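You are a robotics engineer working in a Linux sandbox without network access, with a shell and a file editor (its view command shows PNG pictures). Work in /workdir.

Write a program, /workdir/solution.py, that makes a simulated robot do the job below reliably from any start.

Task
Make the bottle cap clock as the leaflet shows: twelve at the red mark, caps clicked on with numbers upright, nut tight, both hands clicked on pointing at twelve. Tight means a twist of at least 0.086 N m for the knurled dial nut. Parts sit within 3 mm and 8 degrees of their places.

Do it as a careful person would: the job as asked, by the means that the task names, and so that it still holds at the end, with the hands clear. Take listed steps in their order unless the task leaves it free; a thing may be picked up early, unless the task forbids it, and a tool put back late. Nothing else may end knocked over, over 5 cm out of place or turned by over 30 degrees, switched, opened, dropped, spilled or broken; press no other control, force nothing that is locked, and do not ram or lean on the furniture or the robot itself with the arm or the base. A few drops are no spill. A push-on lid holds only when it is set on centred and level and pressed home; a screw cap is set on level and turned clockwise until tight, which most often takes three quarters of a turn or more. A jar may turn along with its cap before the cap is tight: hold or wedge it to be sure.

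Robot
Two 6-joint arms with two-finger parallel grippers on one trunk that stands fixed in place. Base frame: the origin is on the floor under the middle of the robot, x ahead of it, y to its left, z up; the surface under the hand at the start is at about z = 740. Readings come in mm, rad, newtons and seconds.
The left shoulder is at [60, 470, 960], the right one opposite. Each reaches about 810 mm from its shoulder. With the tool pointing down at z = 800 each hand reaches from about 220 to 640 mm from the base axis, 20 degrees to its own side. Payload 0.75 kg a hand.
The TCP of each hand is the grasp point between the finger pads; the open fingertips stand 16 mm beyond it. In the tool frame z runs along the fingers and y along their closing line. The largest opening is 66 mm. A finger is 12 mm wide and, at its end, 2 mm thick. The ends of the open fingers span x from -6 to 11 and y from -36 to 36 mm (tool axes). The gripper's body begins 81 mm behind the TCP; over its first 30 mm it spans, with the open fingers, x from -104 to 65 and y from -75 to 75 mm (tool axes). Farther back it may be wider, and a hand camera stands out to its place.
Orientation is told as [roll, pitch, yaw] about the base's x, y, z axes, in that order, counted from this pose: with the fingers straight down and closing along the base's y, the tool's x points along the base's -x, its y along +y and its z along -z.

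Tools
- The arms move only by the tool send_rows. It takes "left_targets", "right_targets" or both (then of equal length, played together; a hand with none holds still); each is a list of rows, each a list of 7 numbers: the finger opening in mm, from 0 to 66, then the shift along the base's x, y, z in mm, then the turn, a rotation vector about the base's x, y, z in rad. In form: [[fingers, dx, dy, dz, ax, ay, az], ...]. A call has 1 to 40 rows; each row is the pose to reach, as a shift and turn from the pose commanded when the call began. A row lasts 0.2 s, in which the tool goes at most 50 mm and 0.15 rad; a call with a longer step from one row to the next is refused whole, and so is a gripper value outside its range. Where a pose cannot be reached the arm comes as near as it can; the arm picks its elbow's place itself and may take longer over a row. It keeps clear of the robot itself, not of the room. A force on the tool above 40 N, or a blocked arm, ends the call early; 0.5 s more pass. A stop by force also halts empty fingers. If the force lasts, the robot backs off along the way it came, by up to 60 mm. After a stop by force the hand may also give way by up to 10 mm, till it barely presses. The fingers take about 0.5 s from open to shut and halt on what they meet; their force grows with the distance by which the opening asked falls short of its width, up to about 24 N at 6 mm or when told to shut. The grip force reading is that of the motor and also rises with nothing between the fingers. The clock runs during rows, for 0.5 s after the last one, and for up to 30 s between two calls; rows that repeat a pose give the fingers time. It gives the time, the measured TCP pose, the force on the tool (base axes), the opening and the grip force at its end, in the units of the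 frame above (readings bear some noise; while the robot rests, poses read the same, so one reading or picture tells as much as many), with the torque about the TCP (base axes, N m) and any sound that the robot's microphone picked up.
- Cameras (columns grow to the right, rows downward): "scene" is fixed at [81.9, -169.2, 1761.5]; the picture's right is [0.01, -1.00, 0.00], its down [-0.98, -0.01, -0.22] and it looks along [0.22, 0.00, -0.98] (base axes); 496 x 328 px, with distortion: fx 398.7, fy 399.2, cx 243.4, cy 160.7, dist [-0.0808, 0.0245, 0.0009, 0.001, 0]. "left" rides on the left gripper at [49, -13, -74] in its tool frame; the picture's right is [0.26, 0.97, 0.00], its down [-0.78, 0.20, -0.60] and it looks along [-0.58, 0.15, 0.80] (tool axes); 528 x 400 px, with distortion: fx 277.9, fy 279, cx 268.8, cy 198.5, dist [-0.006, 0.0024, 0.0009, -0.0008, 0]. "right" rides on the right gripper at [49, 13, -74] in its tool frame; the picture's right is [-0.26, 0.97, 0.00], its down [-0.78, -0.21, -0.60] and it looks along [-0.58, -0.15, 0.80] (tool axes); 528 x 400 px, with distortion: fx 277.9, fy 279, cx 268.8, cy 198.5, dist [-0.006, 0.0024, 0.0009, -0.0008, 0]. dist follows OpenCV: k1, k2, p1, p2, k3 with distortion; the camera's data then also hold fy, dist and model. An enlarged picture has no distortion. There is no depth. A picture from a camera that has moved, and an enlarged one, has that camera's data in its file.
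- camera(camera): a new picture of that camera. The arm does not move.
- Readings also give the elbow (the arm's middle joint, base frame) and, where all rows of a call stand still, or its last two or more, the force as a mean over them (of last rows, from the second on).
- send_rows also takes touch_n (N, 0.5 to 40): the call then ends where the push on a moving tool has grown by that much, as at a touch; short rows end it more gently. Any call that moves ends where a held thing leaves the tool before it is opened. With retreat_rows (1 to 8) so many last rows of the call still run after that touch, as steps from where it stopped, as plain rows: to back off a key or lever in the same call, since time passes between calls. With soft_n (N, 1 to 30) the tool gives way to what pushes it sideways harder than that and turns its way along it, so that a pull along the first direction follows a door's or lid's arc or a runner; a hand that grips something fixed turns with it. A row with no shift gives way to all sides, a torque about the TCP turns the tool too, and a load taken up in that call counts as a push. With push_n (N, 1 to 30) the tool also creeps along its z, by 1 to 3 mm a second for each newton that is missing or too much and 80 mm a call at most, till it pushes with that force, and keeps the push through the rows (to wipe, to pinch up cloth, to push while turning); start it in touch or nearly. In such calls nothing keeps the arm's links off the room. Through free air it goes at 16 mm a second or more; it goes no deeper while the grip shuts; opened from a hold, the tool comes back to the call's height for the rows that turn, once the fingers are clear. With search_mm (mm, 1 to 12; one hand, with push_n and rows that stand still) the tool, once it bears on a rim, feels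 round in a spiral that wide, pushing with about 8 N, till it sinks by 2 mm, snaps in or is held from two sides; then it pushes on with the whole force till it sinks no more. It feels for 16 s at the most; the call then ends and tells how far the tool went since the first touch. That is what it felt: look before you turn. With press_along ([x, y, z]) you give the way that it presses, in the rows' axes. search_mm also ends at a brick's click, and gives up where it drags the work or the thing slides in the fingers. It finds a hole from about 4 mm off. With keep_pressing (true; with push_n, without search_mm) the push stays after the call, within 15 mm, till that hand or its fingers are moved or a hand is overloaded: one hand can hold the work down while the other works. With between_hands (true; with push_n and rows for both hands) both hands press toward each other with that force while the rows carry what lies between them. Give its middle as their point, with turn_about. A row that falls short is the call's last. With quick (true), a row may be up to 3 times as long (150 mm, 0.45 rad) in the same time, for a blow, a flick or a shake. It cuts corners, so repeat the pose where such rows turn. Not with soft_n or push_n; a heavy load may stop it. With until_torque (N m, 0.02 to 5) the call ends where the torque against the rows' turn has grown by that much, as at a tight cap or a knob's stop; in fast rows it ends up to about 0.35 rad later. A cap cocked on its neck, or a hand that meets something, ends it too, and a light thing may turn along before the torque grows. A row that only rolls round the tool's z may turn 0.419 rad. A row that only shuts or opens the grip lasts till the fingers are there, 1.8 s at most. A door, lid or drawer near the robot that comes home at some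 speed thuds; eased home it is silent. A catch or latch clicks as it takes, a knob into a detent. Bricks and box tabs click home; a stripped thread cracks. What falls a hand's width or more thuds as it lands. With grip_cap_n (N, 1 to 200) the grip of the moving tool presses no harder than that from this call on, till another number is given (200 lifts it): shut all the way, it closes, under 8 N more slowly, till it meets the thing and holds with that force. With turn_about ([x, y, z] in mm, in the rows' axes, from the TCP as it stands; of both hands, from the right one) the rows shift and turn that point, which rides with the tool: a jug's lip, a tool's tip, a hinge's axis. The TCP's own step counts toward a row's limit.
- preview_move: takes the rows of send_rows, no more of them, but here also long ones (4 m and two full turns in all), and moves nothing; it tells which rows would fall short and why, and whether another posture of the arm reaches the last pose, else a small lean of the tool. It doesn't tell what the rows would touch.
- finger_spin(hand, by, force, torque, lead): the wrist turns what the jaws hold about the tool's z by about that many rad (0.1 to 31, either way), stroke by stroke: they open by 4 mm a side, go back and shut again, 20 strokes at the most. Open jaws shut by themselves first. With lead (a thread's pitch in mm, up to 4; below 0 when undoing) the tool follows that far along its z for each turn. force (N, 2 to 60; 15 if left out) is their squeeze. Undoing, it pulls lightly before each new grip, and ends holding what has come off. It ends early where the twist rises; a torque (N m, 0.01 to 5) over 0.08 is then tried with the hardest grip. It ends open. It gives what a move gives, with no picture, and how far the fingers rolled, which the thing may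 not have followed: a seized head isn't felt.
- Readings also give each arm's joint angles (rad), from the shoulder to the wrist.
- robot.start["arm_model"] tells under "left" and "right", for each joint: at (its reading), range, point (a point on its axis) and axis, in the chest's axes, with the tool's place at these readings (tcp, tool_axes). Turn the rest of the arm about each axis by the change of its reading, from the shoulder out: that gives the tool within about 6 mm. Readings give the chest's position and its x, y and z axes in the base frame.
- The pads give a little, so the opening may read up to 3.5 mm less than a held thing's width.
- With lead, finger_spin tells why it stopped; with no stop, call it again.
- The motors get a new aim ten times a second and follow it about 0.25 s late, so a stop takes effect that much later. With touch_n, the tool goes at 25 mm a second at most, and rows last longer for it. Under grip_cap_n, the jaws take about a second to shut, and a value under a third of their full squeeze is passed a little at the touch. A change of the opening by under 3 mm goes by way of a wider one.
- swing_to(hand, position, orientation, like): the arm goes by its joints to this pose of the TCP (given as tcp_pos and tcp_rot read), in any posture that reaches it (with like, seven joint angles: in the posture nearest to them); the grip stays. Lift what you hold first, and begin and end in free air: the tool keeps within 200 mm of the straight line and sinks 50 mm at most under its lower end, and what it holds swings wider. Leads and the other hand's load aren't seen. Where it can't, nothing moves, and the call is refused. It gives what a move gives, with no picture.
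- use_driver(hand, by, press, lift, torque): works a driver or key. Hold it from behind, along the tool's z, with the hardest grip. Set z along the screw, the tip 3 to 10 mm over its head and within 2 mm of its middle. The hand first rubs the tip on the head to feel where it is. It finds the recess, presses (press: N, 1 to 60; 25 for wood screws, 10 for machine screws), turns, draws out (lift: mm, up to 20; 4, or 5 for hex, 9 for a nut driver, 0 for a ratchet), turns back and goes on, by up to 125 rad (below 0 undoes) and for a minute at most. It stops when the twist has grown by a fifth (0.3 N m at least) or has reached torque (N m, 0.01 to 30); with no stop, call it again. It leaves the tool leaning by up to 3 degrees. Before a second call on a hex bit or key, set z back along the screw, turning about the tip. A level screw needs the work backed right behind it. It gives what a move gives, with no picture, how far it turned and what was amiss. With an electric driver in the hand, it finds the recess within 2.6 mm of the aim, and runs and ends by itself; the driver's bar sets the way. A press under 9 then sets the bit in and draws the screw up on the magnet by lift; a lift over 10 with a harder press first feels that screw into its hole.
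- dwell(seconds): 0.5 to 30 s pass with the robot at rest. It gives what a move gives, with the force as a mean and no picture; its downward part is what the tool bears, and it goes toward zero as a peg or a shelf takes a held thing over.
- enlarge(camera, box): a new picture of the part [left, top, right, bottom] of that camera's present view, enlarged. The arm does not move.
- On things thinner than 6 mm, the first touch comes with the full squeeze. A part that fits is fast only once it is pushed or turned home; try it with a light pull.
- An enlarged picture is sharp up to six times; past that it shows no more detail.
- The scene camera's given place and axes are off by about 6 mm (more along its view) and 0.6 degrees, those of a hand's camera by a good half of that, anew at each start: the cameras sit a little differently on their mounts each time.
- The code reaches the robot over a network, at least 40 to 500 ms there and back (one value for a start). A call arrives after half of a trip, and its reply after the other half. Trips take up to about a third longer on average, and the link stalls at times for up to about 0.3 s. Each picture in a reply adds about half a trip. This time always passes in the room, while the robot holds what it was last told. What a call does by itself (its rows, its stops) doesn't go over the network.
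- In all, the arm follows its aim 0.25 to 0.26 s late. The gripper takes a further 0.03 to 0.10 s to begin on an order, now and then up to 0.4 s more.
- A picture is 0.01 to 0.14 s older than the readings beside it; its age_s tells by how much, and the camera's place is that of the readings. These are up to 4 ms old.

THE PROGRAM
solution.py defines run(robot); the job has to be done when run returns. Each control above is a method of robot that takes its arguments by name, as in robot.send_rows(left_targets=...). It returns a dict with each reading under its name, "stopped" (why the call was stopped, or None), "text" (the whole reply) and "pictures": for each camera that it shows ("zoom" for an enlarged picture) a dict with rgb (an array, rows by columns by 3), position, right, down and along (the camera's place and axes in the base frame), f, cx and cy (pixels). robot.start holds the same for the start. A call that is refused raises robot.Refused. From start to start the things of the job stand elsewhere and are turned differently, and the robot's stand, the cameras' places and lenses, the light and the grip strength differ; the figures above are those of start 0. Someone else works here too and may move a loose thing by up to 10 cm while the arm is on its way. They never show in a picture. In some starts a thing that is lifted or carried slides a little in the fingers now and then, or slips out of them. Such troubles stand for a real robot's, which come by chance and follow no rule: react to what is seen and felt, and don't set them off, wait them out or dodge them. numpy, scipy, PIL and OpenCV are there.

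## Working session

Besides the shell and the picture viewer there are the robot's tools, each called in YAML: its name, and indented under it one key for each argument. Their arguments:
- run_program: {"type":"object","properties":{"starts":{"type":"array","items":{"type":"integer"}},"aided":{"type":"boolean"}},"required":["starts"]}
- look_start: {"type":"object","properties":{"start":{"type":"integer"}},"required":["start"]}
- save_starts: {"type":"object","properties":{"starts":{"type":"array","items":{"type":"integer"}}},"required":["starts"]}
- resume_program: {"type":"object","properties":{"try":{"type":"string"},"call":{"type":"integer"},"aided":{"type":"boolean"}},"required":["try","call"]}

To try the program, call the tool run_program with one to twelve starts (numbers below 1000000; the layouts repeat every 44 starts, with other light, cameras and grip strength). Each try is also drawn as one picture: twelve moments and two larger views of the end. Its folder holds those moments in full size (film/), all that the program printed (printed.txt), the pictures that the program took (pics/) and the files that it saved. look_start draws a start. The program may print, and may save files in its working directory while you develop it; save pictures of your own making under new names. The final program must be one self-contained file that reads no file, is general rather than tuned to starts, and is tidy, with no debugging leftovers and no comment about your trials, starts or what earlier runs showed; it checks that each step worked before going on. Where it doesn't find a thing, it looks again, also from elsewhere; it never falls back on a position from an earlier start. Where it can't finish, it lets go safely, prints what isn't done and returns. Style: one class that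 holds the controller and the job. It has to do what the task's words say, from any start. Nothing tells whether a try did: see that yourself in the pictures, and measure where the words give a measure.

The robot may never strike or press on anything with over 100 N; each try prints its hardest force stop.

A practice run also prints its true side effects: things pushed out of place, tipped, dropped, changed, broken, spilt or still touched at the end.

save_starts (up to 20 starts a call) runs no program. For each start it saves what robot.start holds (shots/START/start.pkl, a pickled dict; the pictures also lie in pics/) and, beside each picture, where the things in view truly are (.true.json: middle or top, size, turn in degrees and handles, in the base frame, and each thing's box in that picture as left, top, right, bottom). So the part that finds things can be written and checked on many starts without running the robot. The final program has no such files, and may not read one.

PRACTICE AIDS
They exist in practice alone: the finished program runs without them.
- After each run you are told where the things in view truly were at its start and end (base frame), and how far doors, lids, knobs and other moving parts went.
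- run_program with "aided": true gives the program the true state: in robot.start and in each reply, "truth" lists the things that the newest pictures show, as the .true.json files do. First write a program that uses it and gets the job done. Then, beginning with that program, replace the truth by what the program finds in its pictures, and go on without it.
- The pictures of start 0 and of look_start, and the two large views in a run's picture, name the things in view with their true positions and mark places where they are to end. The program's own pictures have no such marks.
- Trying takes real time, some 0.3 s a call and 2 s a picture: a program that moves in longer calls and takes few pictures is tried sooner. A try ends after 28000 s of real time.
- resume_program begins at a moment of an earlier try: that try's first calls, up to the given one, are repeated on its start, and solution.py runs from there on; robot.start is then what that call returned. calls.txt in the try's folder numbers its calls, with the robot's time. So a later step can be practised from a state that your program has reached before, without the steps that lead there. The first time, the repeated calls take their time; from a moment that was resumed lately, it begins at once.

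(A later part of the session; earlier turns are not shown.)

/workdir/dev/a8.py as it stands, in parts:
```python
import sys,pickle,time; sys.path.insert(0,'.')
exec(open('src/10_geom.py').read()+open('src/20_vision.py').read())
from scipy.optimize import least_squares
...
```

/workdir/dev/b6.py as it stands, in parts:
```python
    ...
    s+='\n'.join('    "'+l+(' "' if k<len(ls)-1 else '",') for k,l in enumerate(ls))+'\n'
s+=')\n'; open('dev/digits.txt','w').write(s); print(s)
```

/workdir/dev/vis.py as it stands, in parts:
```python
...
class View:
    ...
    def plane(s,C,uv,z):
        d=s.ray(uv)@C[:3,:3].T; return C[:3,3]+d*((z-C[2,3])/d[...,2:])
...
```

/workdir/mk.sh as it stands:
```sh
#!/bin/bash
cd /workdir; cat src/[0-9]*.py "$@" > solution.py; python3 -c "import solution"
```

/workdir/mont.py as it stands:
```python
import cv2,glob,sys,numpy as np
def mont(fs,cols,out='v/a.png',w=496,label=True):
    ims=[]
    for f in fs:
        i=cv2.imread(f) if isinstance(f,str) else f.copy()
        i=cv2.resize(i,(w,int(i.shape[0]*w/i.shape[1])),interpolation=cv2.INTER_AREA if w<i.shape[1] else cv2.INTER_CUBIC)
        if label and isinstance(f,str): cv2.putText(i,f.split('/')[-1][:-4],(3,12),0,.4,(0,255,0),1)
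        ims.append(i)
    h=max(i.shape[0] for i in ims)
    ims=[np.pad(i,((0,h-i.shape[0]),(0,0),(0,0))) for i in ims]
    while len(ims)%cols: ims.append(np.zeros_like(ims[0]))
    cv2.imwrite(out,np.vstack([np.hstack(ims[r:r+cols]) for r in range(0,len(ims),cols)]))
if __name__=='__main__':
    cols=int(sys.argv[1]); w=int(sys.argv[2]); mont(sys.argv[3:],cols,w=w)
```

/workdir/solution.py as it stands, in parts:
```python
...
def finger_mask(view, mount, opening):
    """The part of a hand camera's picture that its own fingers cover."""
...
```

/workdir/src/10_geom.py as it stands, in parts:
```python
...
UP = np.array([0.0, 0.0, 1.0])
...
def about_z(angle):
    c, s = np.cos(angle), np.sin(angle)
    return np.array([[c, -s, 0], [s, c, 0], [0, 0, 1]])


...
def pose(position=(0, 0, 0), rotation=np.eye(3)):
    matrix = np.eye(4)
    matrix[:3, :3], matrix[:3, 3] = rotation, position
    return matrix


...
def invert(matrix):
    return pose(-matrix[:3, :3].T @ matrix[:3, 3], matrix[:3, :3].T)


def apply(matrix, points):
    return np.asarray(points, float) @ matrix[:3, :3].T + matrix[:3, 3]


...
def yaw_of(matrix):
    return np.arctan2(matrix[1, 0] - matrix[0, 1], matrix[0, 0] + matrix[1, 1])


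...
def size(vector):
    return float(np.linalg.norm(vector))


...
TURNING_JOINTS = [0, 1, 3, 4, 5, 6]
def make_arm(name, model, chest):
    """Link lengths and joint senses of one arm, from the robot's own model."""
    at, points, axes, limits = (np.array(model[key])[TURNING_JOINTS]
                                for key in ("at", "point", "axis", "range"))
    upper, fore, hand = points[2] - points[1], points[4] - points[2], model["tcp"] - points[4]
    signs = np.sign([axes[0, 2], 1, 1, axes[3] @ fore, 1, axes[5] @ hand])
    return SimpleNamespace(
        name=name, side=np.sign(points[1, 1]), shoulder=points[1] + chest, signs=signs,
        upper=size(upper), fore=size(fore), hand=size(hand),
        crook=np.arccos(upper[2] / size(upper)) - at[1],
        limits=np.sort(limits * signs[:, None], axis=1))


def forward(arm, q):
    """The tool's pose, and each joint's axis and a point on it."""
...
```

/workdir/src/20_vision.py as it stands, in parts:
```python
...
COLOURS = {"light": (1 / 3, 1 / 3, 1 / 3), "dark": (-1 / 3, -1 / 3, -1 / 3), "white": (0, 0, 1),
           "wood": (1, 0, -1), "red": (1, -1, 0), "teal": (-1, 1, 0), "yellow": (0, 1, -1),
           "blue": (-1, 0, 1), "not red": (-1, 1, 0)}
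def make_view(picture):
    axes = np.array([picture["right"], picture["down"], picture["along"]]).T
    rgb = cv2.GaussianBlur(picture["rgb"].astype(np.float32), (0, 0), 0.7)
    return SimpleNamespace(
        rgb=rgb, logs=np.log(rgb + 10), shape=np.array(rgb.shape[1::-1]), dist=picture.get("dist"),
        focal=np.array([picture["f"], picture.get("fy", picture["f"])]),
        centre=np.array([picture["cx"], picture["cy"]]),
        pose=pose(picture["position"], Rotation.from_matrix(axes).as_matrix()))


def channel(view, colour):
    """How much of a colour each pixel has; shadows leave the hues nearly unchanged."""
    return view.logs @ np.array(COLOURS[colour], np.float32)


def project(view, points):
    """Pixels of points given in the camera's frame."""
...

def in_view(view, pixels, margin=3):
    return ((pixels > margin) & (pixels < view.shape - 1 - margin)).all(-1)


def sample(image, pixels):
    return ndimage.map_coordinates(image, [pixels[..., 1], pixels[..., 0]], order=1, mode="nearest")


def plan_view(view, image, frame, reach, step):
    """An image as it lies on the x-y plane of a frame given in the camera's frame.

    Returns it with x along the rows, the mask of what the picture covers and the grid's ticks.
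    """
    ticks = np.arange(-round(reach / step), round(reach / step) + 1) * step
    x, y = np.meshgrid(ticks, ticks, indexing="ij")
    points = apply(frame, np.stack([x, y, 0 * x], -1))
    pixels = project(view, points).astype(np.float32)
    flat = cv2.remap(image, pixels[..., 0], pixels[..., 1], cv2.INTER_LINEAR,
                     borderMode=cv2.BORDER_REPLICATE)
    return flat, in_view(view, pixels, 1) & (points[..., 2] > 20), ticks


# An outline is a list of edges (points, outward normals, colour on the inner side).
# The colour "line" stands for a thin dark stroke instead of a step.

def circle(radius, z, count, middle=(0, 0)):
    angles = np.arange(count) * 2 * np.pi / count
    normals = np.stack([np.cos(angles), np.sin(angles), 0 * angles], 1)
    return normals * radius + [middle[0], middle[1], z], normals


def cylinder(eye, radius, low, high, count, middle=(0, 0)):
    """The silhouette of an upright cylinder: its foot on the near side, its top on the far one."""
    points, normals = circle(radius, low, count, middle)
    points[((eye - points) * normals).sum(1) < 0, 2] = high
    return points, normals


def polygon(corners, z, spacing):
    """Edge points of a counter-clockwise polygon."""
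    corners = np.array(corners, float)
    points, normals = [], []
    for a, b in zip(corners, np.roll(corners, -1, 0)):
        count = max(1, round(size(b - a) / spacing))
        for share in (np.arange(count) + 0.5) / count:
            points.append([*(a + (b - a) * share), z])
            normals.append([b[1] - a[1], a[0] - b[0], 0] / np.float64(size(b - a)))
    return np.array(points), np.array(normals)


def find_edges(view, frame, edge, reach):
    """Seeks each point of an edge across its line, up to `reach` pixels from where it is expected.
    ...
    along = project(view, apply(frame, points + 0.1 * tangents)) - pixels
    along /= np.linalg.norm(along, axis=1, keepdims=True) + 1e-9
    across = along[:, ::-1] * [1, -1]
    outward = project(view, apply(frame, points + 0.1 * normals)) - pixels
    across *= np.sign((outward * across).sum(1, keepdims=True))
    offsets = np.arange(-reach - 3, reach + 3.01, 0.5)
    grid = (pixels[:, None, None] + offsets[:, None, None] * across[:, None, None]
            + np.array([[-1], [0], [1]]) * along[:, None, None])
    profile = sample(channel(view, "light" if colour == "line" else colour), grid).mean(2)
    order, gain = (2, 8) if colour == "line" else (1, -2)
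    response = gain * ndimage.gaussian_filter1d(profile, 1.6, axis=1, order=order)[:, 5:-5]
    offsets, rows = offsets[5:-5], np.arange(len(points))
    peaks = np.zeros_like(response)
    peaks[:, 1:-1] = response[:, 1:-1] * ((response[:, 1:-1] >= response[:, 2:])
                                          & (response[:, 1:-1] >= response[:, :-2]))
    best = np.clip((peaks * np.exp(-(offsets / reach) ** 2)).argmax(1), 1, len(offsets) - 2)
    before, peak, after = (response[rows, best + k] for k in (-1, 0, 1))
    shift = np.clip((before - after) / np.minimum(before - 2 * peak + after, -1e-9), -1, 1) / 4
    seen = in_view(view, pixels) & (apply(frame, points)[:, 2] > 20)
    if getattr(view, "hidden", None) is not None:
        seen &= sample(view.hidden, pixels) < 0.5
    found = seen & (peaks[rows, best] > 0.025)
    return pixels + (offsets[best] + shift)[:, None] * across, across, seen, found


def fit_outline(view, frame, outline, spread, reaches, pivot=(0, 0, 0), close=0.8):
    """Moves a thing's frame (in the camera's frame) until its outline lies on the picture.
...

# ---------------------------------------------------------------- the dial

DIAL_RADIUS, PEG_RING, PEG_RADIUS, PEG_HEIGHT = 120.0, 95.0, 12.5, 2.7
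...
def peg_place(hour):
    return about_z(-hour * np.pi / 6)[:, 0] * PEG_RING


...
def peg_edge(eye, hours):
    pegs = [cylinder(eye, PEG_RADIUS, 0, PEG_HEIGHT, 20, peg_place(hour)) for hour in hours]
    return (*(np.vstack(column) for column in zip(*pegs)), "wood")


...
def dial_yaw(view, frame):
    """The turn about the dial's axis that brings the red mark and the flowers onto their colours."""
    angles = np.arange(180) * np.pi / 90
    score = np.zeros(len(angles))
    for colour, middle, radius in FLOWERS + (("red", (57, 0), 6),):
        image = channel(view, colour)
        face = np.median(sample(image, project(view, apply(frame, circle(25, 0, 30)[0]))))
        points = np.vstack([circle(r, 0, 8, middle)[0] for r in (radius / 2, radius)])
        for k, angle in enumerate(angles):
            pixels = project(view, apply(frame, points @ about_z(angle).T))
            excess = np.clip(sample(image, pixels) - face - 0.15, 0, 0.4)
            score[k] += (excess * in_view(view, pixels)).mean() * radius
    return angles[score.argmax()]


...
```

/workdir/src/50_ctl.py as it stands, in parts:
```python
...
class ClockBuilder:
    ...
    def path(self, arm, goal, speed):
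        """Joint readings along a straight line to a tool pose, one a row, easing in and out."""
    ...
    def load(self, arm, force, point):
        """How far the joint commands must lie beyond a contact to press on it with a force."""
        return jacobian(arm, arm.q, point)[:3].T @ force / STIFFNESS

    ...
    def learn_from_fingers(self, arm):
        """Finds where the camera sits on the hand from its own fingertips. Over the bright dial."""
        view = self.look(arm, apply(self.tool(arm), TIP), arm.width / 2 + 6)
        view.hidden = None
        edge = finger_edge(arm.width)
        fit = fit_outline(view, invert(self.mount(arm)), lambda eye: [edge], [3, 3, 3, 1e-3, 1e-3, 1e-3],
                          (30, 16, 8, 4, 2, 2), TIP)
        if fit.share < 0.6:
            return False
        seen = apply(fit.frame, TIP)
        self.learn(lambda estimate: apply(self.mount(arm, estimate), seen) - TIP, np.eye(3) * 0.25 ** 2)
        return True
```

```bash
cd /workdir && python3 - <<'EOF'
import re
p='src/10_geom.py'; s=open(p).read()
s=s.replace("crook=np.arccos(upper[2] / size(upper)) - at[1],","crook=np.arctan2(upper @ np.cross(axes[1], UP), upper[2]) - at[1],")
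open(p,'w').write(s)
p='src/20_vision.py'; s=open(p).read()
s=s.replace('''# An outline is a list of edges (points, outward normals, colour on the inner side).
# The colour "line" stands for a thin dark stroke instead of a step.
''','''# An outline is a list of edges (points, outward normals, colour on the inner side). The colour
# "line" stands for a thin dark stroke, "crease" for a step in brightness that may go either way.
''')
a=s.index('def cylinder('); b=s.index('def polygon(')
s=s[:a]+'''def prism(eye, points, normals, low, high):
    """The silhouette of an upright prism: its foot on the near side, its top on the far one."""
    near = ((eye - points) * normals).sum(1) > 0
    return np.c_[points[:, :2], np.where(near, low, high)], normals


def cylinder(eye, radius, low, high, count, middle=(0, 0)):
    return prism(eye, *circle(radius, 0, count, middle), low, high)


def only(wanted, points, normals):
    return points[wanted], normals[wanted]


def joined(pieces):
    return [np.vstack(column) for column in zip(*pieces)]


'''+s[b:]
a=s.index('    profile = sample(channel('); b=s.index('    offsets, rows = offsets[5:-5]')
s=s[:a]+'''    profile = np.stack([sample(view.rgb[..., k], grid).mean(2) for k in range(3)], -1)
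    order, gain = (2, 8) if colour == "line" else (1, -2)
    change = (ndimage.gaussian_filter1d(profile, 1.6, axis=1, order=order)
              / (ndimage.gaussian_filter1d(profile, 10, axis=1, mode="nearest") + 10))
    response = gain * change[:, 5:-5] @ COLOURS.get(colour, COLOURS["light"])
    if colour == "crease":
        response = np.abs(response)
'''+s[b:]
s=s.replace('''    return (*(np.vstack(column) for column in zip(*pegs)), "wood")''','''    return (*joined(pegs), "wood")''')
s=s.replace('''# ---------------------------------------------------------------- the dial
''','''def match_outline(view, frame, outline, reach, step, yaws, count):
    """The frames on a frame's x-y plane at which an outline best meets the picture, best first."""
    eye = invert(frame)[:3, 3]
    half = int(max(np.abs(edge[0]).max() for edge in outline(eye)) / step) + 4
    rises, scores = {}, []
    for yaw in yaws:
        score = total = 0
        for points, normals, colour in outline(eye @ about_z(yaw)):
            if colour not in COLOURS:
                continue
            if colour not in rises:
                flat, covered, ticks = plan_view(view, channel(view, colour), frame, reach + half * step, step)
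                rise = np.array(np.gradient(cv2.GaussianBlur(flat, (0, 0), 1.2)))
                rises[colour] = rise / (np.hypot(*rise) + 0.06) * covered
            points, normals = points @ about_z(yaw).T, normals @ about_z(yaw).T
            flat = points + (eye - points) * points[:, 2:] / (points[:, 2:] - eye[2])
            cells = tuple(np.clip(np.round(flat[:, :2] / step).astype(int) + half, 0, 2 * half).T)
            for axis in (0, 1):
                stencil = np.zeros((2 * half + 1,) * 2, np.float32)
                np.add.at(stencil, cells, -normals[:, axis])
                score = score + cv2.matchTemplate(rises[colour][axis], stencil, cv2.TM_CCORR)
            total += len(points)
        scores.append(score / total)
    best, ticks = np.max(scores, 0), ticks[half:-half]
    peaks = np.argwhere((best == ndimage.maximum_filter(best, 15)) & (best > 0.15))
    return [frame @ pose([ticks[i], ticks[j], 0], about_z(yaws[np.argmax([s[i, j] for s in scores])]))
            for i, j in peaks[np.argsort(-best[tuple(peaks.T)])[:count]]]


# ---------------------------------------------------------------- the dial
''')
s=s.replace('''    return flat, in_view(view, pixels, 1) & (points[..., 2] > 20), ticks
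''','''    return flat, is_seen(view, points, pixels), ticks
''')
s=s.replace('''def in_view(view, pixels, margin=3):
    return ((pixels > margin) & (pixels < view.shape - 1 - margin)).all(-1)


def sample(image, pixels):
    return ndimage.map_coordinates(image, [pixels[..., 1], pixels[..., 0]], order=1, mode="nearest")
''','''def sample(image, pixels):
    return ndimage.map_coordinates(image, [pixels[..., 1], pixels[..., 0]], order=1, mode="nearest")


def is_seen(view, points, pixels):
    """Which points lie inside the picture and are not hidden by the fingers."""
    inside = ((pixels > 3) & (pixels < view.shape - 4)).all(-1) & (points[..., 2] > 20)
    return inside & (sample(view.hidden, pixels) < 0.5)
''')
s=s.replace('''    seen = in_view(view, pixels) & (apply(frame, points)[:, 2] > 20)
    if getattr(view, "hidden", None) is not None:
        seen &= sample(view.hidden, pixels) < 0.5
''','''    seen = is_seen(view, apply(frame, points), pixels)
''')
s=s.replace('''            pixels = project(view, apply(frame, points @ about_z(angle).T))
            excess = np.clip(sample(image, pixels) - face - 0.15, 0, 0.4)
            score[k] += (excess * in_view(view, pixels)).mean() * radius''','''            turned = apply(frame, points @ about_z(angle).T)
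            pixels = project(view, turned)
            excess = np.clip(sample(image, pixels) - face - 0.15, 0, 0.4)
            score[k] += (excess * is_seen(view, turned, pixels)).mean() * radius''')
s=s.replace('''        centre=np.array([picture["cx"], picture["cy"]]),
''','''        centre=np.array([picture["cx"], picture["cy"]]), hidden=np.zeros(rgb.shape[:2], np.float32),
''')
open(p,'w').write(s)
dig=open('dev/digits.txt').read()
open('src/30_parts.py','w').write('''# --------------------------------------------------------------- the parts

# The printed digits 0 to 9 as polygons in twentieths of a mm; holes follow after a slash.
'''+dig+'''UNDERLINE = [(-8.28, -3.76), (-7.07, -3.76), (-7.07, 3.76), (-8.28, 3.76)]
CAP_COLOURS = ("red", "teal", "yellow")
TEETH = 21


def number_edge(hour):
    """The edge of the number that is printed on a cap."""
    text = str(hour)
    scale, shifts = (1, [(0, 0)]) if len(text) == 1 else (0.845, [(0.2, 4), (0.2, -4)])
    shapes = [UNDERLINE] if hour in (6, 9) else []
    for digit, shift in zip(text, shifts):
        for shape in DIGITS[int(digit)].split("/"):
            shapes.append(np.array([corner.split(",") for corner in shape.split()], float) * scale / 20 + shift)
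    return (*joined(polygon(shape, 0, 0.8) for shape in shapes), "dark" if hour % 3 == 2 else "light")


def cap_outline(hour):
    """A cap's number, the shoulder on its far side and the teeth on its near side."""
    phases = (np.arange(TEETH)[:, None] + [-0.25, -0.125, 0.125, 0.25]).ravel() * 2 * np.pi
    outward = np.array([about_z(phase / TEETH - np.pi / 2)[:, 0] for phase in phases])
    radii = 15.12 + 0.92 * np.cos(phases)[:, None]
    teeth = outward * radii - 6 * UP
    flanks = outward + np.cross(UP, outward) * 0.92 * TEETH * np.sin(phases)[:, None] / radii
    flanks /= np.linalg.norm(flanks, axis=1, keepdims=True)
    shoulder, number, colour = circle(13.5, -0.7, 60), number_edge(hour), CAP_COLOURS[hour % 3]
    return lambda eye: [number, (*only(shoulder[1] @ eye < -0.4 * eye[2], *shoulder), colour),
                        (*only(outward @ eye > -0.1 * eye[2], teeth, flanks), colour)]


def washer_outline(eye):
    points, normals = circle(4.3, 0, 24)
    return [(*cylinder(eye, 8, -1.5, 0, 48), "yellow"), (*prism(eye, points, -normals, -1.5, 0), "yellow")]


def nut_outline(eye):
    return [(*cylinder(eye, 9.9, -5.6, -0.4, 60), "yellow"), (*circle(4.9, 0, 30), "crease")]


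def hand_outline(colour, hole, tail, waist, point):
    """A clock hand: a round hub with a hole, and a blade given by three corners of one side."""
    side = [(-20, tail), (-7, 4), (7, 4), waist, (point, 0.5)]
    points, normals = polygon([(x, -y) for x, y in side] + side[::-1], 0, 1.5)
    blade = only(np.abs(points[:, 0]) > 10, points, normals)
    points, normals = circle(8, 0, 48)
    hub = only(np.abs(points[:, 1]) > 5.5, points, normals)
    return lambda eye: [(*prism(eye, *blade, -4.2, -1.5), colour), (*prism(eye, *hub, -5.5, 0), colour),
                        (*circle(hole, 0, 20), "crease")]


def make_parts():
    """The parts in the leaflet's order.

    `seat` is the place in the dial's frame, and `lips` are the heights over it at which the
    part has to find its way onto a peg or a step of the shaft.
    """
    def part(name, kind, colour, outline, radius, height, seat, lips, hour=None):
        return SimpleNamespace(name=name, kind=kind, colour=colour, outline=outline, radius=radius,
                               height=height, seat=pose(seat), lips=lips, hour=hour, pose=None, done=False)

    caps = [part(f"cap {hour}", "cap", CAP_COLOURS[hour % 3], cap_outline(hour), 15.7, 6,
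                 peg_place(hour) + 6 * UP, [PEG_HEIGHT], hour) for hour in [12, *range(1, 12)]]
    return caps + [
        part("washer", "washer", "yellow", washer_outline, 8, 1.5, 1.5 * UP, [21.5, 9.5]),
        part("nut", "nut", "yellow", nut_outline, 10, 6, 7.5 * UP, [20, 8]),
        part("hour hand", "hand", "dark", hand_outline("dark", 2.8, 5.3, (32, 7.4), 51.8), 8, 5.5, 15 * UP, [12, 6]),
        part("minute hand", "hand", "blue", hand_outline("blue", 1.9, 5.5, (46, 5.8), 73.8), 8, 5.5, 21 * UP, [6])]


def is_round(part):
    return part.kind in ("washer", "nut")


def fit_part(view, part, frame, shift, tilt):
    """Fits a part's outline from a frame that may be off by about so much. None if it is not borne out."""
    scale = view.focal[0] / frame[2, 3]
    spread = [shift, shift, 2 * shift, tilt, tilt, 1e-6 if is_round(part) else 0.05]
    reaches = [max(2.0, round(scale * width)) for width in (1.6, 1.2, 0.8, 0.4, 0.25, 0.2)]
    fit = fit_outline(view, frame, part.outline, spread, reaches, close=max(0.7, 0.15 * scale))
    hits, seen = fit.counts[0]
    whole = len(part.outline(invert(fit.frame)[:3, 3])[0][0])
    return fit if hits > 0.4 * whole and hits > (0.8 if part.hour else 0.65) * seen and fit.share > 0.55 else None


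def seek_part(view, part, frame, reach, turned=np.pi, tilt=0.005):
    """Finds a part within `reach` of a frame's origin, on or near its x-y plane. None if not there."""
    def yaws(step):
        return [0] if is_round(part) else np.arange(-round(turned / step), round(turned / step) + 1) * step

    if part.kind == "hand":
        starts = match_outline(view, frame, part.outline, reach, 1.0, yaws(0.035), 2)
    else:
        disc = [(*circle(part.radius - 0.5, -part.height / 2, 40), part.colour)]
        starts = [start for middle in match_outline(view, frame, lambda eye: disc, reach, 1.2, [0], 6)
                  for start in match_outline(view, middle, part.outline, 5, 0.5, yaws(0.1), 1)]
    fits = [fit for fit in (fit_part(view, part, start, 3, tilt) for start in starts) if fit]
    return max(fits, key=lambda fit: fit.share, default=None)


''')
p='src/50_ctl.py'; s=open(p).read()
s=s.replace("view.hidden = None","view.hidden *= 0"); open(p,'w').write(s)
EOF
./mk.sh && cat > dev/t2.py <<'EOF'
import sys; sys.path.insert(0,'/workdir')
import pickle,time
from solution import *
from mont import mont
np.set_printoptions(precision=2,suppress=True,linewidth=200)
def draw(pic,v,part,F):
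    im=pic['rgb'][...,::-1].copy()
    for ed in part.outline(invert(F)[:3,3]):
        for px in project(v,apply(F,ed[0])): cv2.circle(im,tuple(np.round(px*16).astype(int)),16,(255,0,255),-1,cv2.LINE_AA,4)
    return im[::-1,::-1].copy()
parts=make_parts()
def part_of(n): return [p for p in parts if p.hour==n or p.name.split()[0]==n or p.name==n][0]
if __name__=='__main__':
  for s in range(0,46):
    st=pickle.load(open(f'shots/{s}/start.pkl','rb'))
    for n in('left','right'):
        a=make_arm(n,st['arm_model'][n],np.array(st['chest position'])); q=np.array(st[f'{n}_joint angles'])[TURNING_JOINTS]*a.signs
        e=size(forward(a,q)[0][:3,3]-st[f'{n}_tcp_pos'])
        if e>1: print('fk',s,n,e,a.crook)
  log=pickle.load(open('runs/011_start15/log.pkl','rb')); ims=[]
  for i,e in enumerate(log):
    if e['tag']=='shaft': continue
    v=make_view(e['pic']); v.hidden=finger_mask(v,e['mount'],e['width']); p=part_of(e['name']); t=time.time()
    L=invert(e['C'])@pose([*e['p'][:2],763]); f=seek_part(v,p,L,35 if p.kind=='hand' else 15); t=time.time()-t
    oth=[o.name for o in parts if o is not p and o.colour==p.colour and seek_part(v,o,L,15)]
    if f: W=e['C']@f.frame; print(i,p.name,W[:3,3],round(np.degrees(yaw_of(W)),1),f.counts,round(t,2),oth); ims.append(draw(e['pic'],v,p,f.frame))
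    else: print(i,p.name,'MISS')
  mont(ims[7:14:2]+ims[-11:-3],4,w=480)
EOF
python3 dev/t2.py
```

```text
fk 11 left 1.0608461114003982 0.1957788667365209
fk 35 right 1.0529335643218853 0.19576909019456884
fk 37 left 1.06443312655756 0.19596250289757866Traceback (most recent call last):
  File "/workdir/dev/t2.py", line 24, in <module>
    L=invert(e['C'])@pose([*e['p'][:2],763]); f=seek_part(v,p,L,35 if p.kind=='hand' else 15); t=time.time()-t
                                                ~~~~~~~~~^^^^^^^^^^^^^^^^^^^^^^^^^^^^^^^^^^^^
  File "/workdir/solution.py", line 574, in seek_part
    for start in match_outline(view, middle, part.outline, 5, 0.5, yaws(0.1), 1)]
                 ~~~~~~~~~~~~~^^^^^^^^^^^^^^^^^^^^^^^^^^^^^^^^^^^^^^^^^^^^^^^^^^
  File "/workdir/solution.py", line 325, in match_outline
    half = int(max(np.abs(edge[0]).max() for edge in outline(eye)) / step) + 4
               ~~~^^^^^^^^^^^^^^^^^^^^^^^^^^^^^^^^^^^^^^^^^^^^^^^^
  File "/workdir/solution.py", line 325, in <genexpr>
    half = int(max(np.abs(edge[0]).max() for edge in outline(eye)) / step) + 4
                   ~~~~~~~~~~~~~~~~~~~^^
    return umr_maximum(a, axis, None, out, keepdims, initial, where)
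ValueError: zero-size array to reduction operation maximum which has no identity
```

View /workdir/v/a.png

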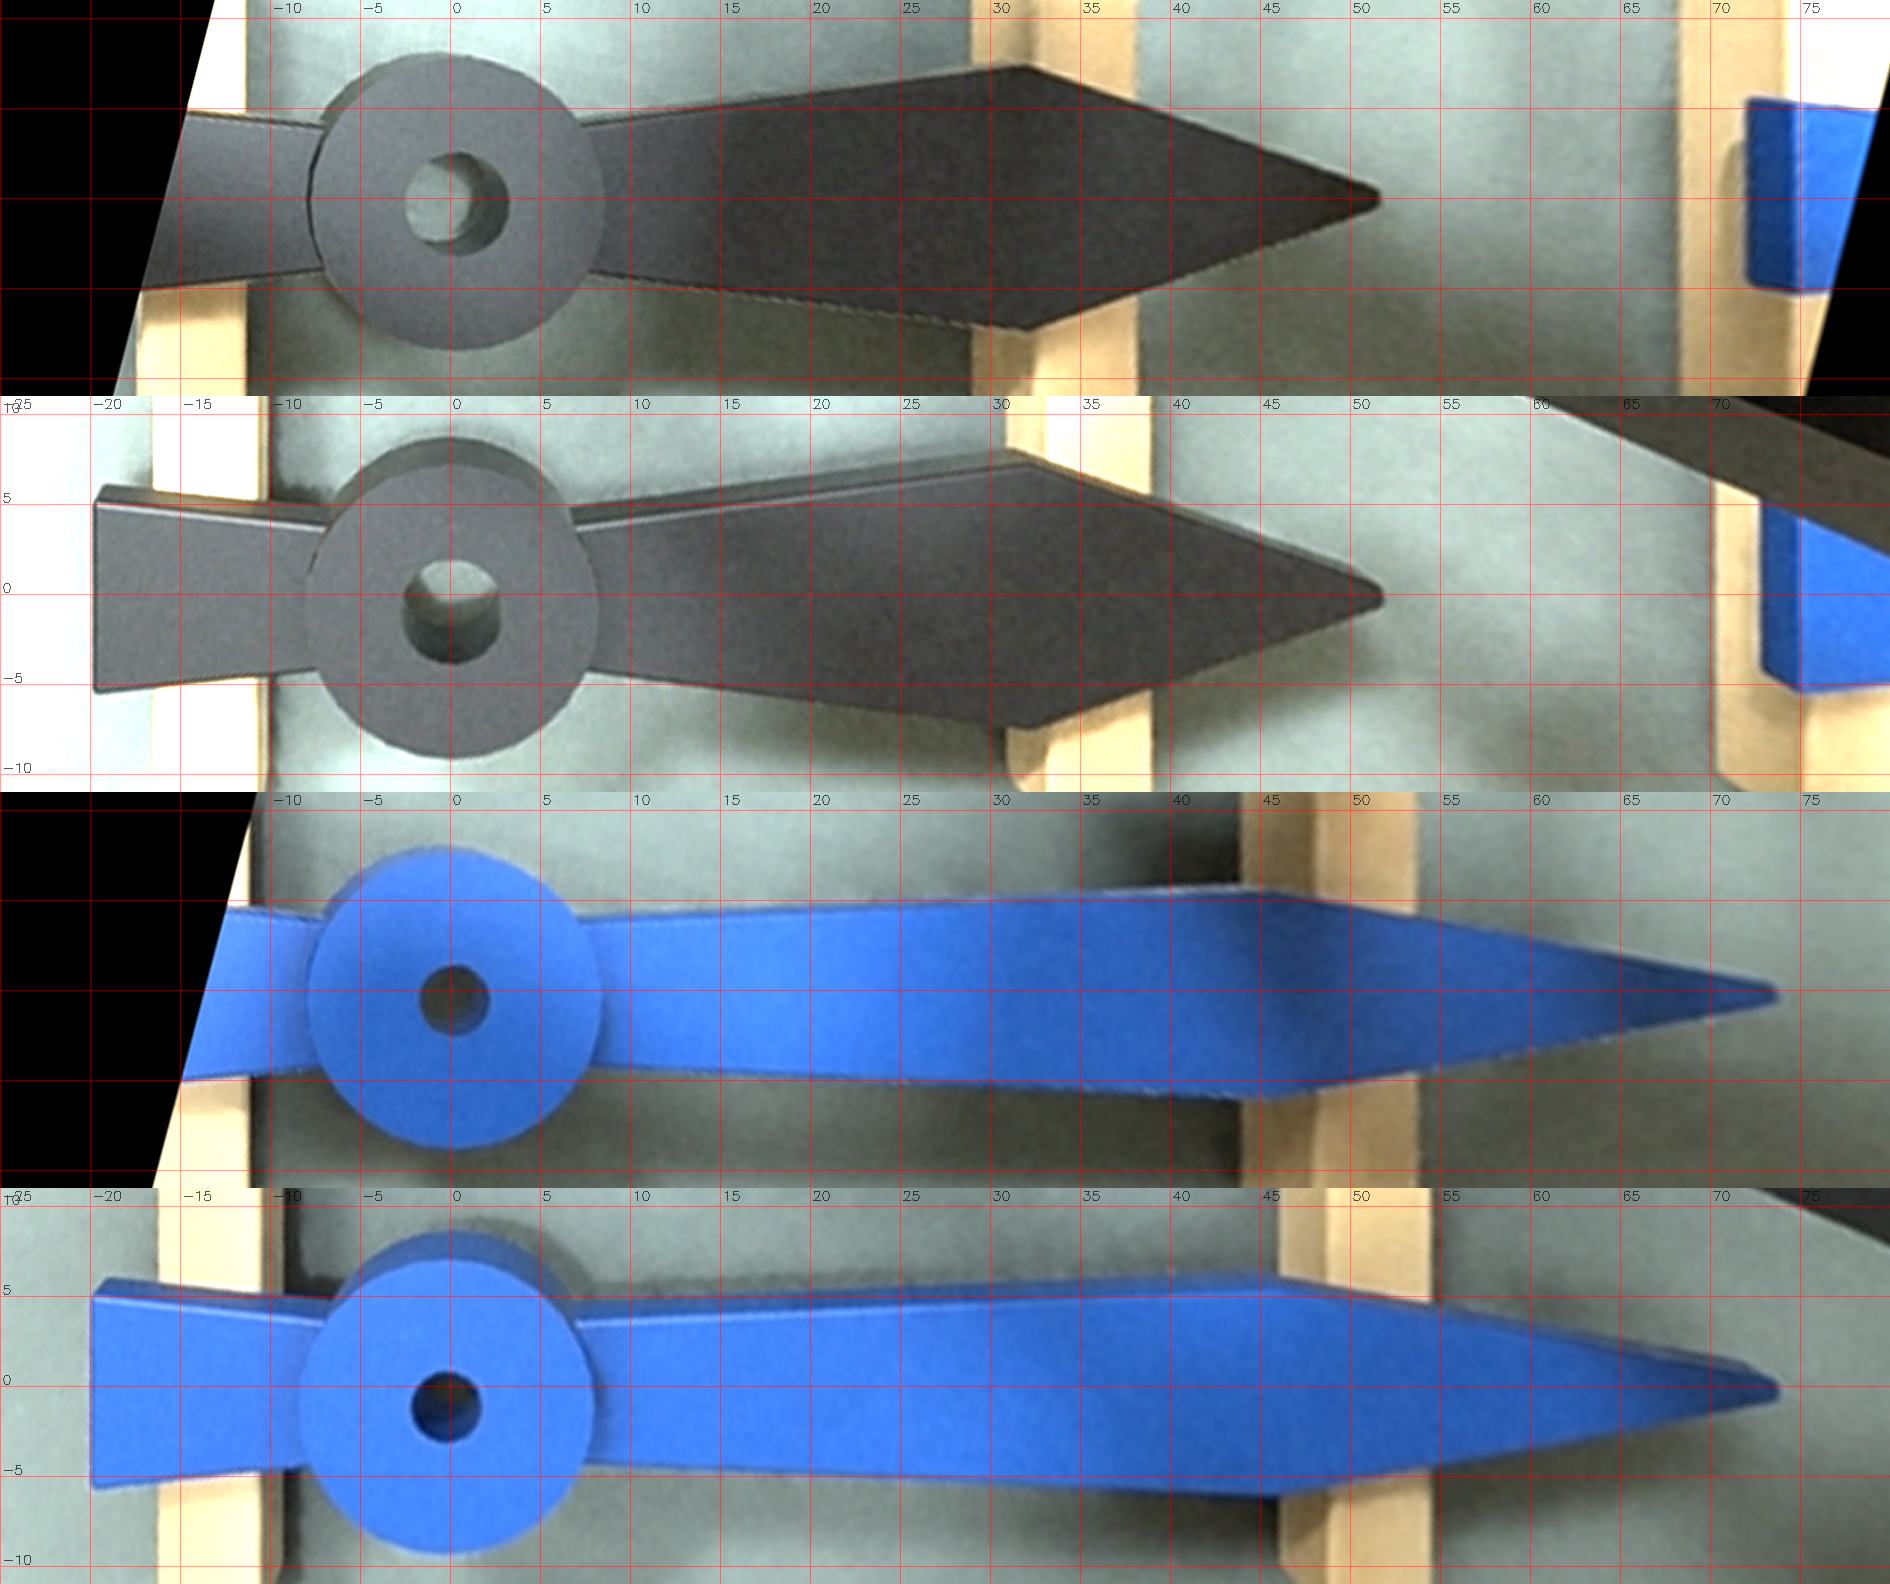

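```bash
cd /workdir && sed -i 's/half = int(max(np.abs(edge\[0\]).max() for edge in outline(eye)) \/ step) + 4/half = int(np.linalg.norm(np.vstack([edge[0] for edge in outline(eye)]), axis=1).max() \/ step) + 8/' src/20_vision.py && ./mk.sh && python3 dev/t2.py
```

```text
fk 11 left 1.0608461114003982 0.1957788667365209
fk 35 right 1.0529335643218853 0.19576909019456884
fk 37 left 1.06443312655756 0.19596250289757866
2 cap 2 [480.84 134.1  763.69] -35.4 [(70, 70), (0, 0), (47, 49)] 0.36 []
3 cap 2 [479.92 134.08 763.77] -35.7 [(70, 70), (6, 21), (38, 44)] 0.26 []
4 cap 2 [481.08 134.46 763.71] -35.5 [(70, 70), (0, 0), (29, 31)] 0.26 []
5 cap 4 [341.33 133.26 764.02] 54.4 [(65, 65), (3, 3), (45, 48)] 0.26 []
6 cap 5 [481.9  198.83 763.2 ] -15.5 [(75, 75), (8, 8), (45, 48)] 0.25 []
7 cap 7 [341.9  198.45 764.56] -60.6 [(53, 53), (8, 8), (46, 48)] 0.28 []
8 cap 9 [411.27 133.54 764.25] -25.5 [(93, 93), (9, 9), (44, 48)] 0.51 []
9 cap 12 [411.78 198.54 764.86] -45.6 [(108, 108), (0, 8), (48, 48)] 0.46 []
10 washer [397.45 266.7  760.33] -0.0 [(46, 48), (24, 24)] 0.03 []
11 washer [396.04 267.29 759.94] 0.0 [(48, 48), (23, 24)] 0.03 []
12 washer [397.71 267.2  760.2 ] -0.0 [(46, 48), (24, 24)] 0.03 []
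13 nut MISS
14 nut [466.56 266.7  761.78] -0.0 [(43, 60), (26, 30)] 0.05 []
15 nut [467.67 267.51 761.77] -0.0 [(35, 53), (26, 30)] 0.03 []
18 cap 1 [ 412.18 -204.94  765.78] 19.8 [(57, 57), (2, 2), (44, 45)] 0.25 []
19 cap 1 [ 411.85 -205.37  765.61] 20.0 [(47, 57), (16, 20), (38, 44)] 0.34 []
20 cap 1 [ 412.48 -204.92  765.62] 19.8 [(57, 57), (9, 9), (46, 48)] 0.26 []
21 cap 3 [ 411.62 -270.18  765.84] 7.8 [(73, 73), (6, 6), (47, 49)] 0.31 []
22 cap 6 [ 482.2  -205.37  766.01] 29.8 [(93, 93), (8, 8), (46, 49)] 0.31 []
23 cap 8 [ 482.1  -270.5   765.57] 11.7 [(79, 79), (4, 4), (46, 49)] 0.29 []
24 cap 10 [ 341.94 -204.52  765.48] 39.7 [(107, 107), (5, 5), (48, 49)] 0.29 []
25 cap 11 [ 341.53 -269.88  765.41] -8.1 [(96, 96), (3, 3), (44, 45)] 0.29 []
26 hour hand [ 351.12 -338.13  764.54] -0.1 [(58, 67), (23, 26), (18, 20)] 1.95 []
27 hour hand MISS
28 hour hand MISS
29 hour hand MISS
30 minute hand [ 446.51 -338.63  764.17] -0.1 [(82, 91), (23, 26), (20, 20)] 1.7 []
31 minute hand MISS
32 minute hand [ 445.81 -338.77  764.12] -0.4 [(62, 87), (20, 22), (16, 20)] 1.26 []
33 minute hand MISS
34 minute hand [ 446.4  -338.41  763.96] -0.3 [(102, 108), (8, 26), (7, 20)] 1.25 []
35 minute hand MISS
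```

```bash
cd /workdir && cat > dev/b11.py <<'EOF'
import sys; sys.path.insert(0,'/workdir'); sys.path.insert(0,'/workdir/dev')
from t2 import *
from scipy.optimize import least_squares
log=pickle.load(open('runs/011_start15/log.pkl','rb'))
def bundle(idx,model,p0,W0,name):
    V=[]
    for i in idx:
        e=log[i]; v=make_view(e['pic']); v.hidden=finger_mask(v,e['mount'],e['width']); V.append((v,e['C']))
    n=len(p0); x=np.r_[p0,np.zeros(4),np.zeros(3*len(V))]
    def frame(x,k): return invert(pose(x[n+4+3*k:n+7+3*k])@V[k][1])@W0@pose(x[n:n+3],about_z(x[n+3]))
    for reach in (.9,.6,.4,.3,.3):
        obs=[]
        for k,(v,C) in enumerate(V):
            F=frame(x,k); eye=invert(F)[:3,3]; sc=v.focal[0]/F[2,3]
            r=[find_edges(v,F,ed,max(2,round(reach*sc))) for ed in model(x[:n])(eye)]
            obs.append((eye,sc,*[np.concatenate(c) for c in zip(*r)]))
        def res(x):
            out=[(x[:n]-p0)*.02,x[n+4:]*.25]
            for k,(eye,sc,px,ac,seen,found) in enumerate(obs):
                P=np.vstack([ed[0] for ed in model(x[:n])(eye)]); out.append((((project(V[k][0],apply(frame(x,k),P))-px)*ac).sum(1)/sc)[found])
            return np.concatenate(out)
        s=least_squares(res,x,loss='cauchy',f_scale=.1); x=s.x
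    print(name,x[:n],(W0[:3,3]+x[n:n+3]),'mad',np.median(abs(s.fun)).round(3),x[n+4:])
def hand(col,hole,tail,wx,wy,pt):
    side = [(-20, tail), (-7, 4), (7, 4), (wx,wy), (pt, 0.5)]
    P,N = polygon([(x, -y) for x, y in side] + side[::-1], 0, 1.5); m=np.abs(P[:,0])>10; P,N=P[m],N[m]
    def model(p):
        top,bot,hub,R,h,grow=p; c,cn=circle(R,0,48); mm=np.abs(cn[:,1])>.69
        return lambda eye:[(*prism(eye,P+N*grow,N,bot,top),col),(*prism(eye,c[mm],cn[mm],hub,0),col),(*circle(h,0,20),'crease')] if 1 else 0
    return model
def fixnear(model,p0):
    return model
bundle([26,27,28,29],hand('dark',2.8,5.3,32,7.4,51.8),np.array([-1.5,-4.2,-5.5,8,2.8,0]),pose([351.1,-338.1,764.5]),'hour')
bundle([30,31,32,33,34,35],hand('blue',1.9,5.5,46,5.8,73.8),np.array([-1.5,-4.2,-5.5,8,1.9,0]),pose([446.3,-338.5,764.3]),'minute')
def wash(p):
    c,n=circle(p[1],0,24); return lambda eye:[(*prism(eye*1e3,*circle(p[0],0,48),p[2],0),'yellow'),(*prism(eye*1e3,c,-n,p[2],0),'yellow')]
bundle([10,11,12],wash,np.array([8,4.3,-1.5]),pose([397.5,266.9,759.3]),'washer')
def nut(p): return lambda eye:[(*prism(eye*1e3,*circle(p[0],0,67),p[1],p[2]),'yellow'),(*circle(p[3],0,30),'crease')]
bundle([13,14,15],nut,np.array([9.9,-5.6,-.4,4.9]),pose([467.5,267,761]),'nut')
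def cap(h):
    o=cap_outline(h)
    def model(p):
        def f(eye):
            a,b,c=o(eye); return [(a[0]*p[0],a[1],a[2]),(b[0]*[p[1],p[1],1],b[1],b[2]),(c[0]*[p[2],p[2],p[3]],c[1],c[2])]
        return f
    return model
np.set_printoptions(precision=3)
bundle([18,19,20],cap(1),np.ones(4),pose([412.3,-205.2,765],about_z(np.radians(19.8))),'cap1')
bundle([2,3,4],cap(2),np.ones(4),pose([480.8,134.2,763],about_z(np.radians(-35.4))),'cap2')
EOF
python3 dev/b11.py
```

```text
hour [-1.74 -5.56 -5.4   7.99  2.81 -0.07] [ 351.3  -337.98  765.2 ] mad 0.021 [ 0.3   0.1   0.09  0.27  0.06 -0.   -0.25 -0.02  0.07 -0.35 -0.15 -0.19]
minute [-2.01 -5.42 -5.44  8.01  1.91 -0.1 ] [ 446.37 -338.49  765.05] mad 0.029 [-0.01  0.03  0.01 -0.07 -0.08 -0.18  0.73  0.4   0.49  0.88  0.45  0.03 -0.09 -0.19  0.12 -0.19 -0.4  -0.37]
washer [ 8.33  4.5  -1.59] [397.85 266.96 759.26] mad 0.017 [-0.04  0.18 -0.11  1.15  0.04  0.17 -0.09 -0.52 -0.05]
nut [10.53 -8.21 -0.73  5.11] [467.21 266.98 762.57] mad 0.013 [ 0.03  0.06 -0.05  0.9   0.15  0.39 -0.23 -0.26 -0.18]
cap1 [1.    0.989 1.011 1.034] [ 412.552 -205.239  764.919] mad 0.03 [ 0.003 -0.081  0.05   0.114 -0.001 -0.052 -0.118  0.082  0.002]
cap2 [0.99  0.972 1.    1.002] [480.788 134.194 763.989] mad 0.022 [ 0.026  0.106  0.071  0.996  0.039  0.008 -0.21  -0.159 -0.08 ]
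```

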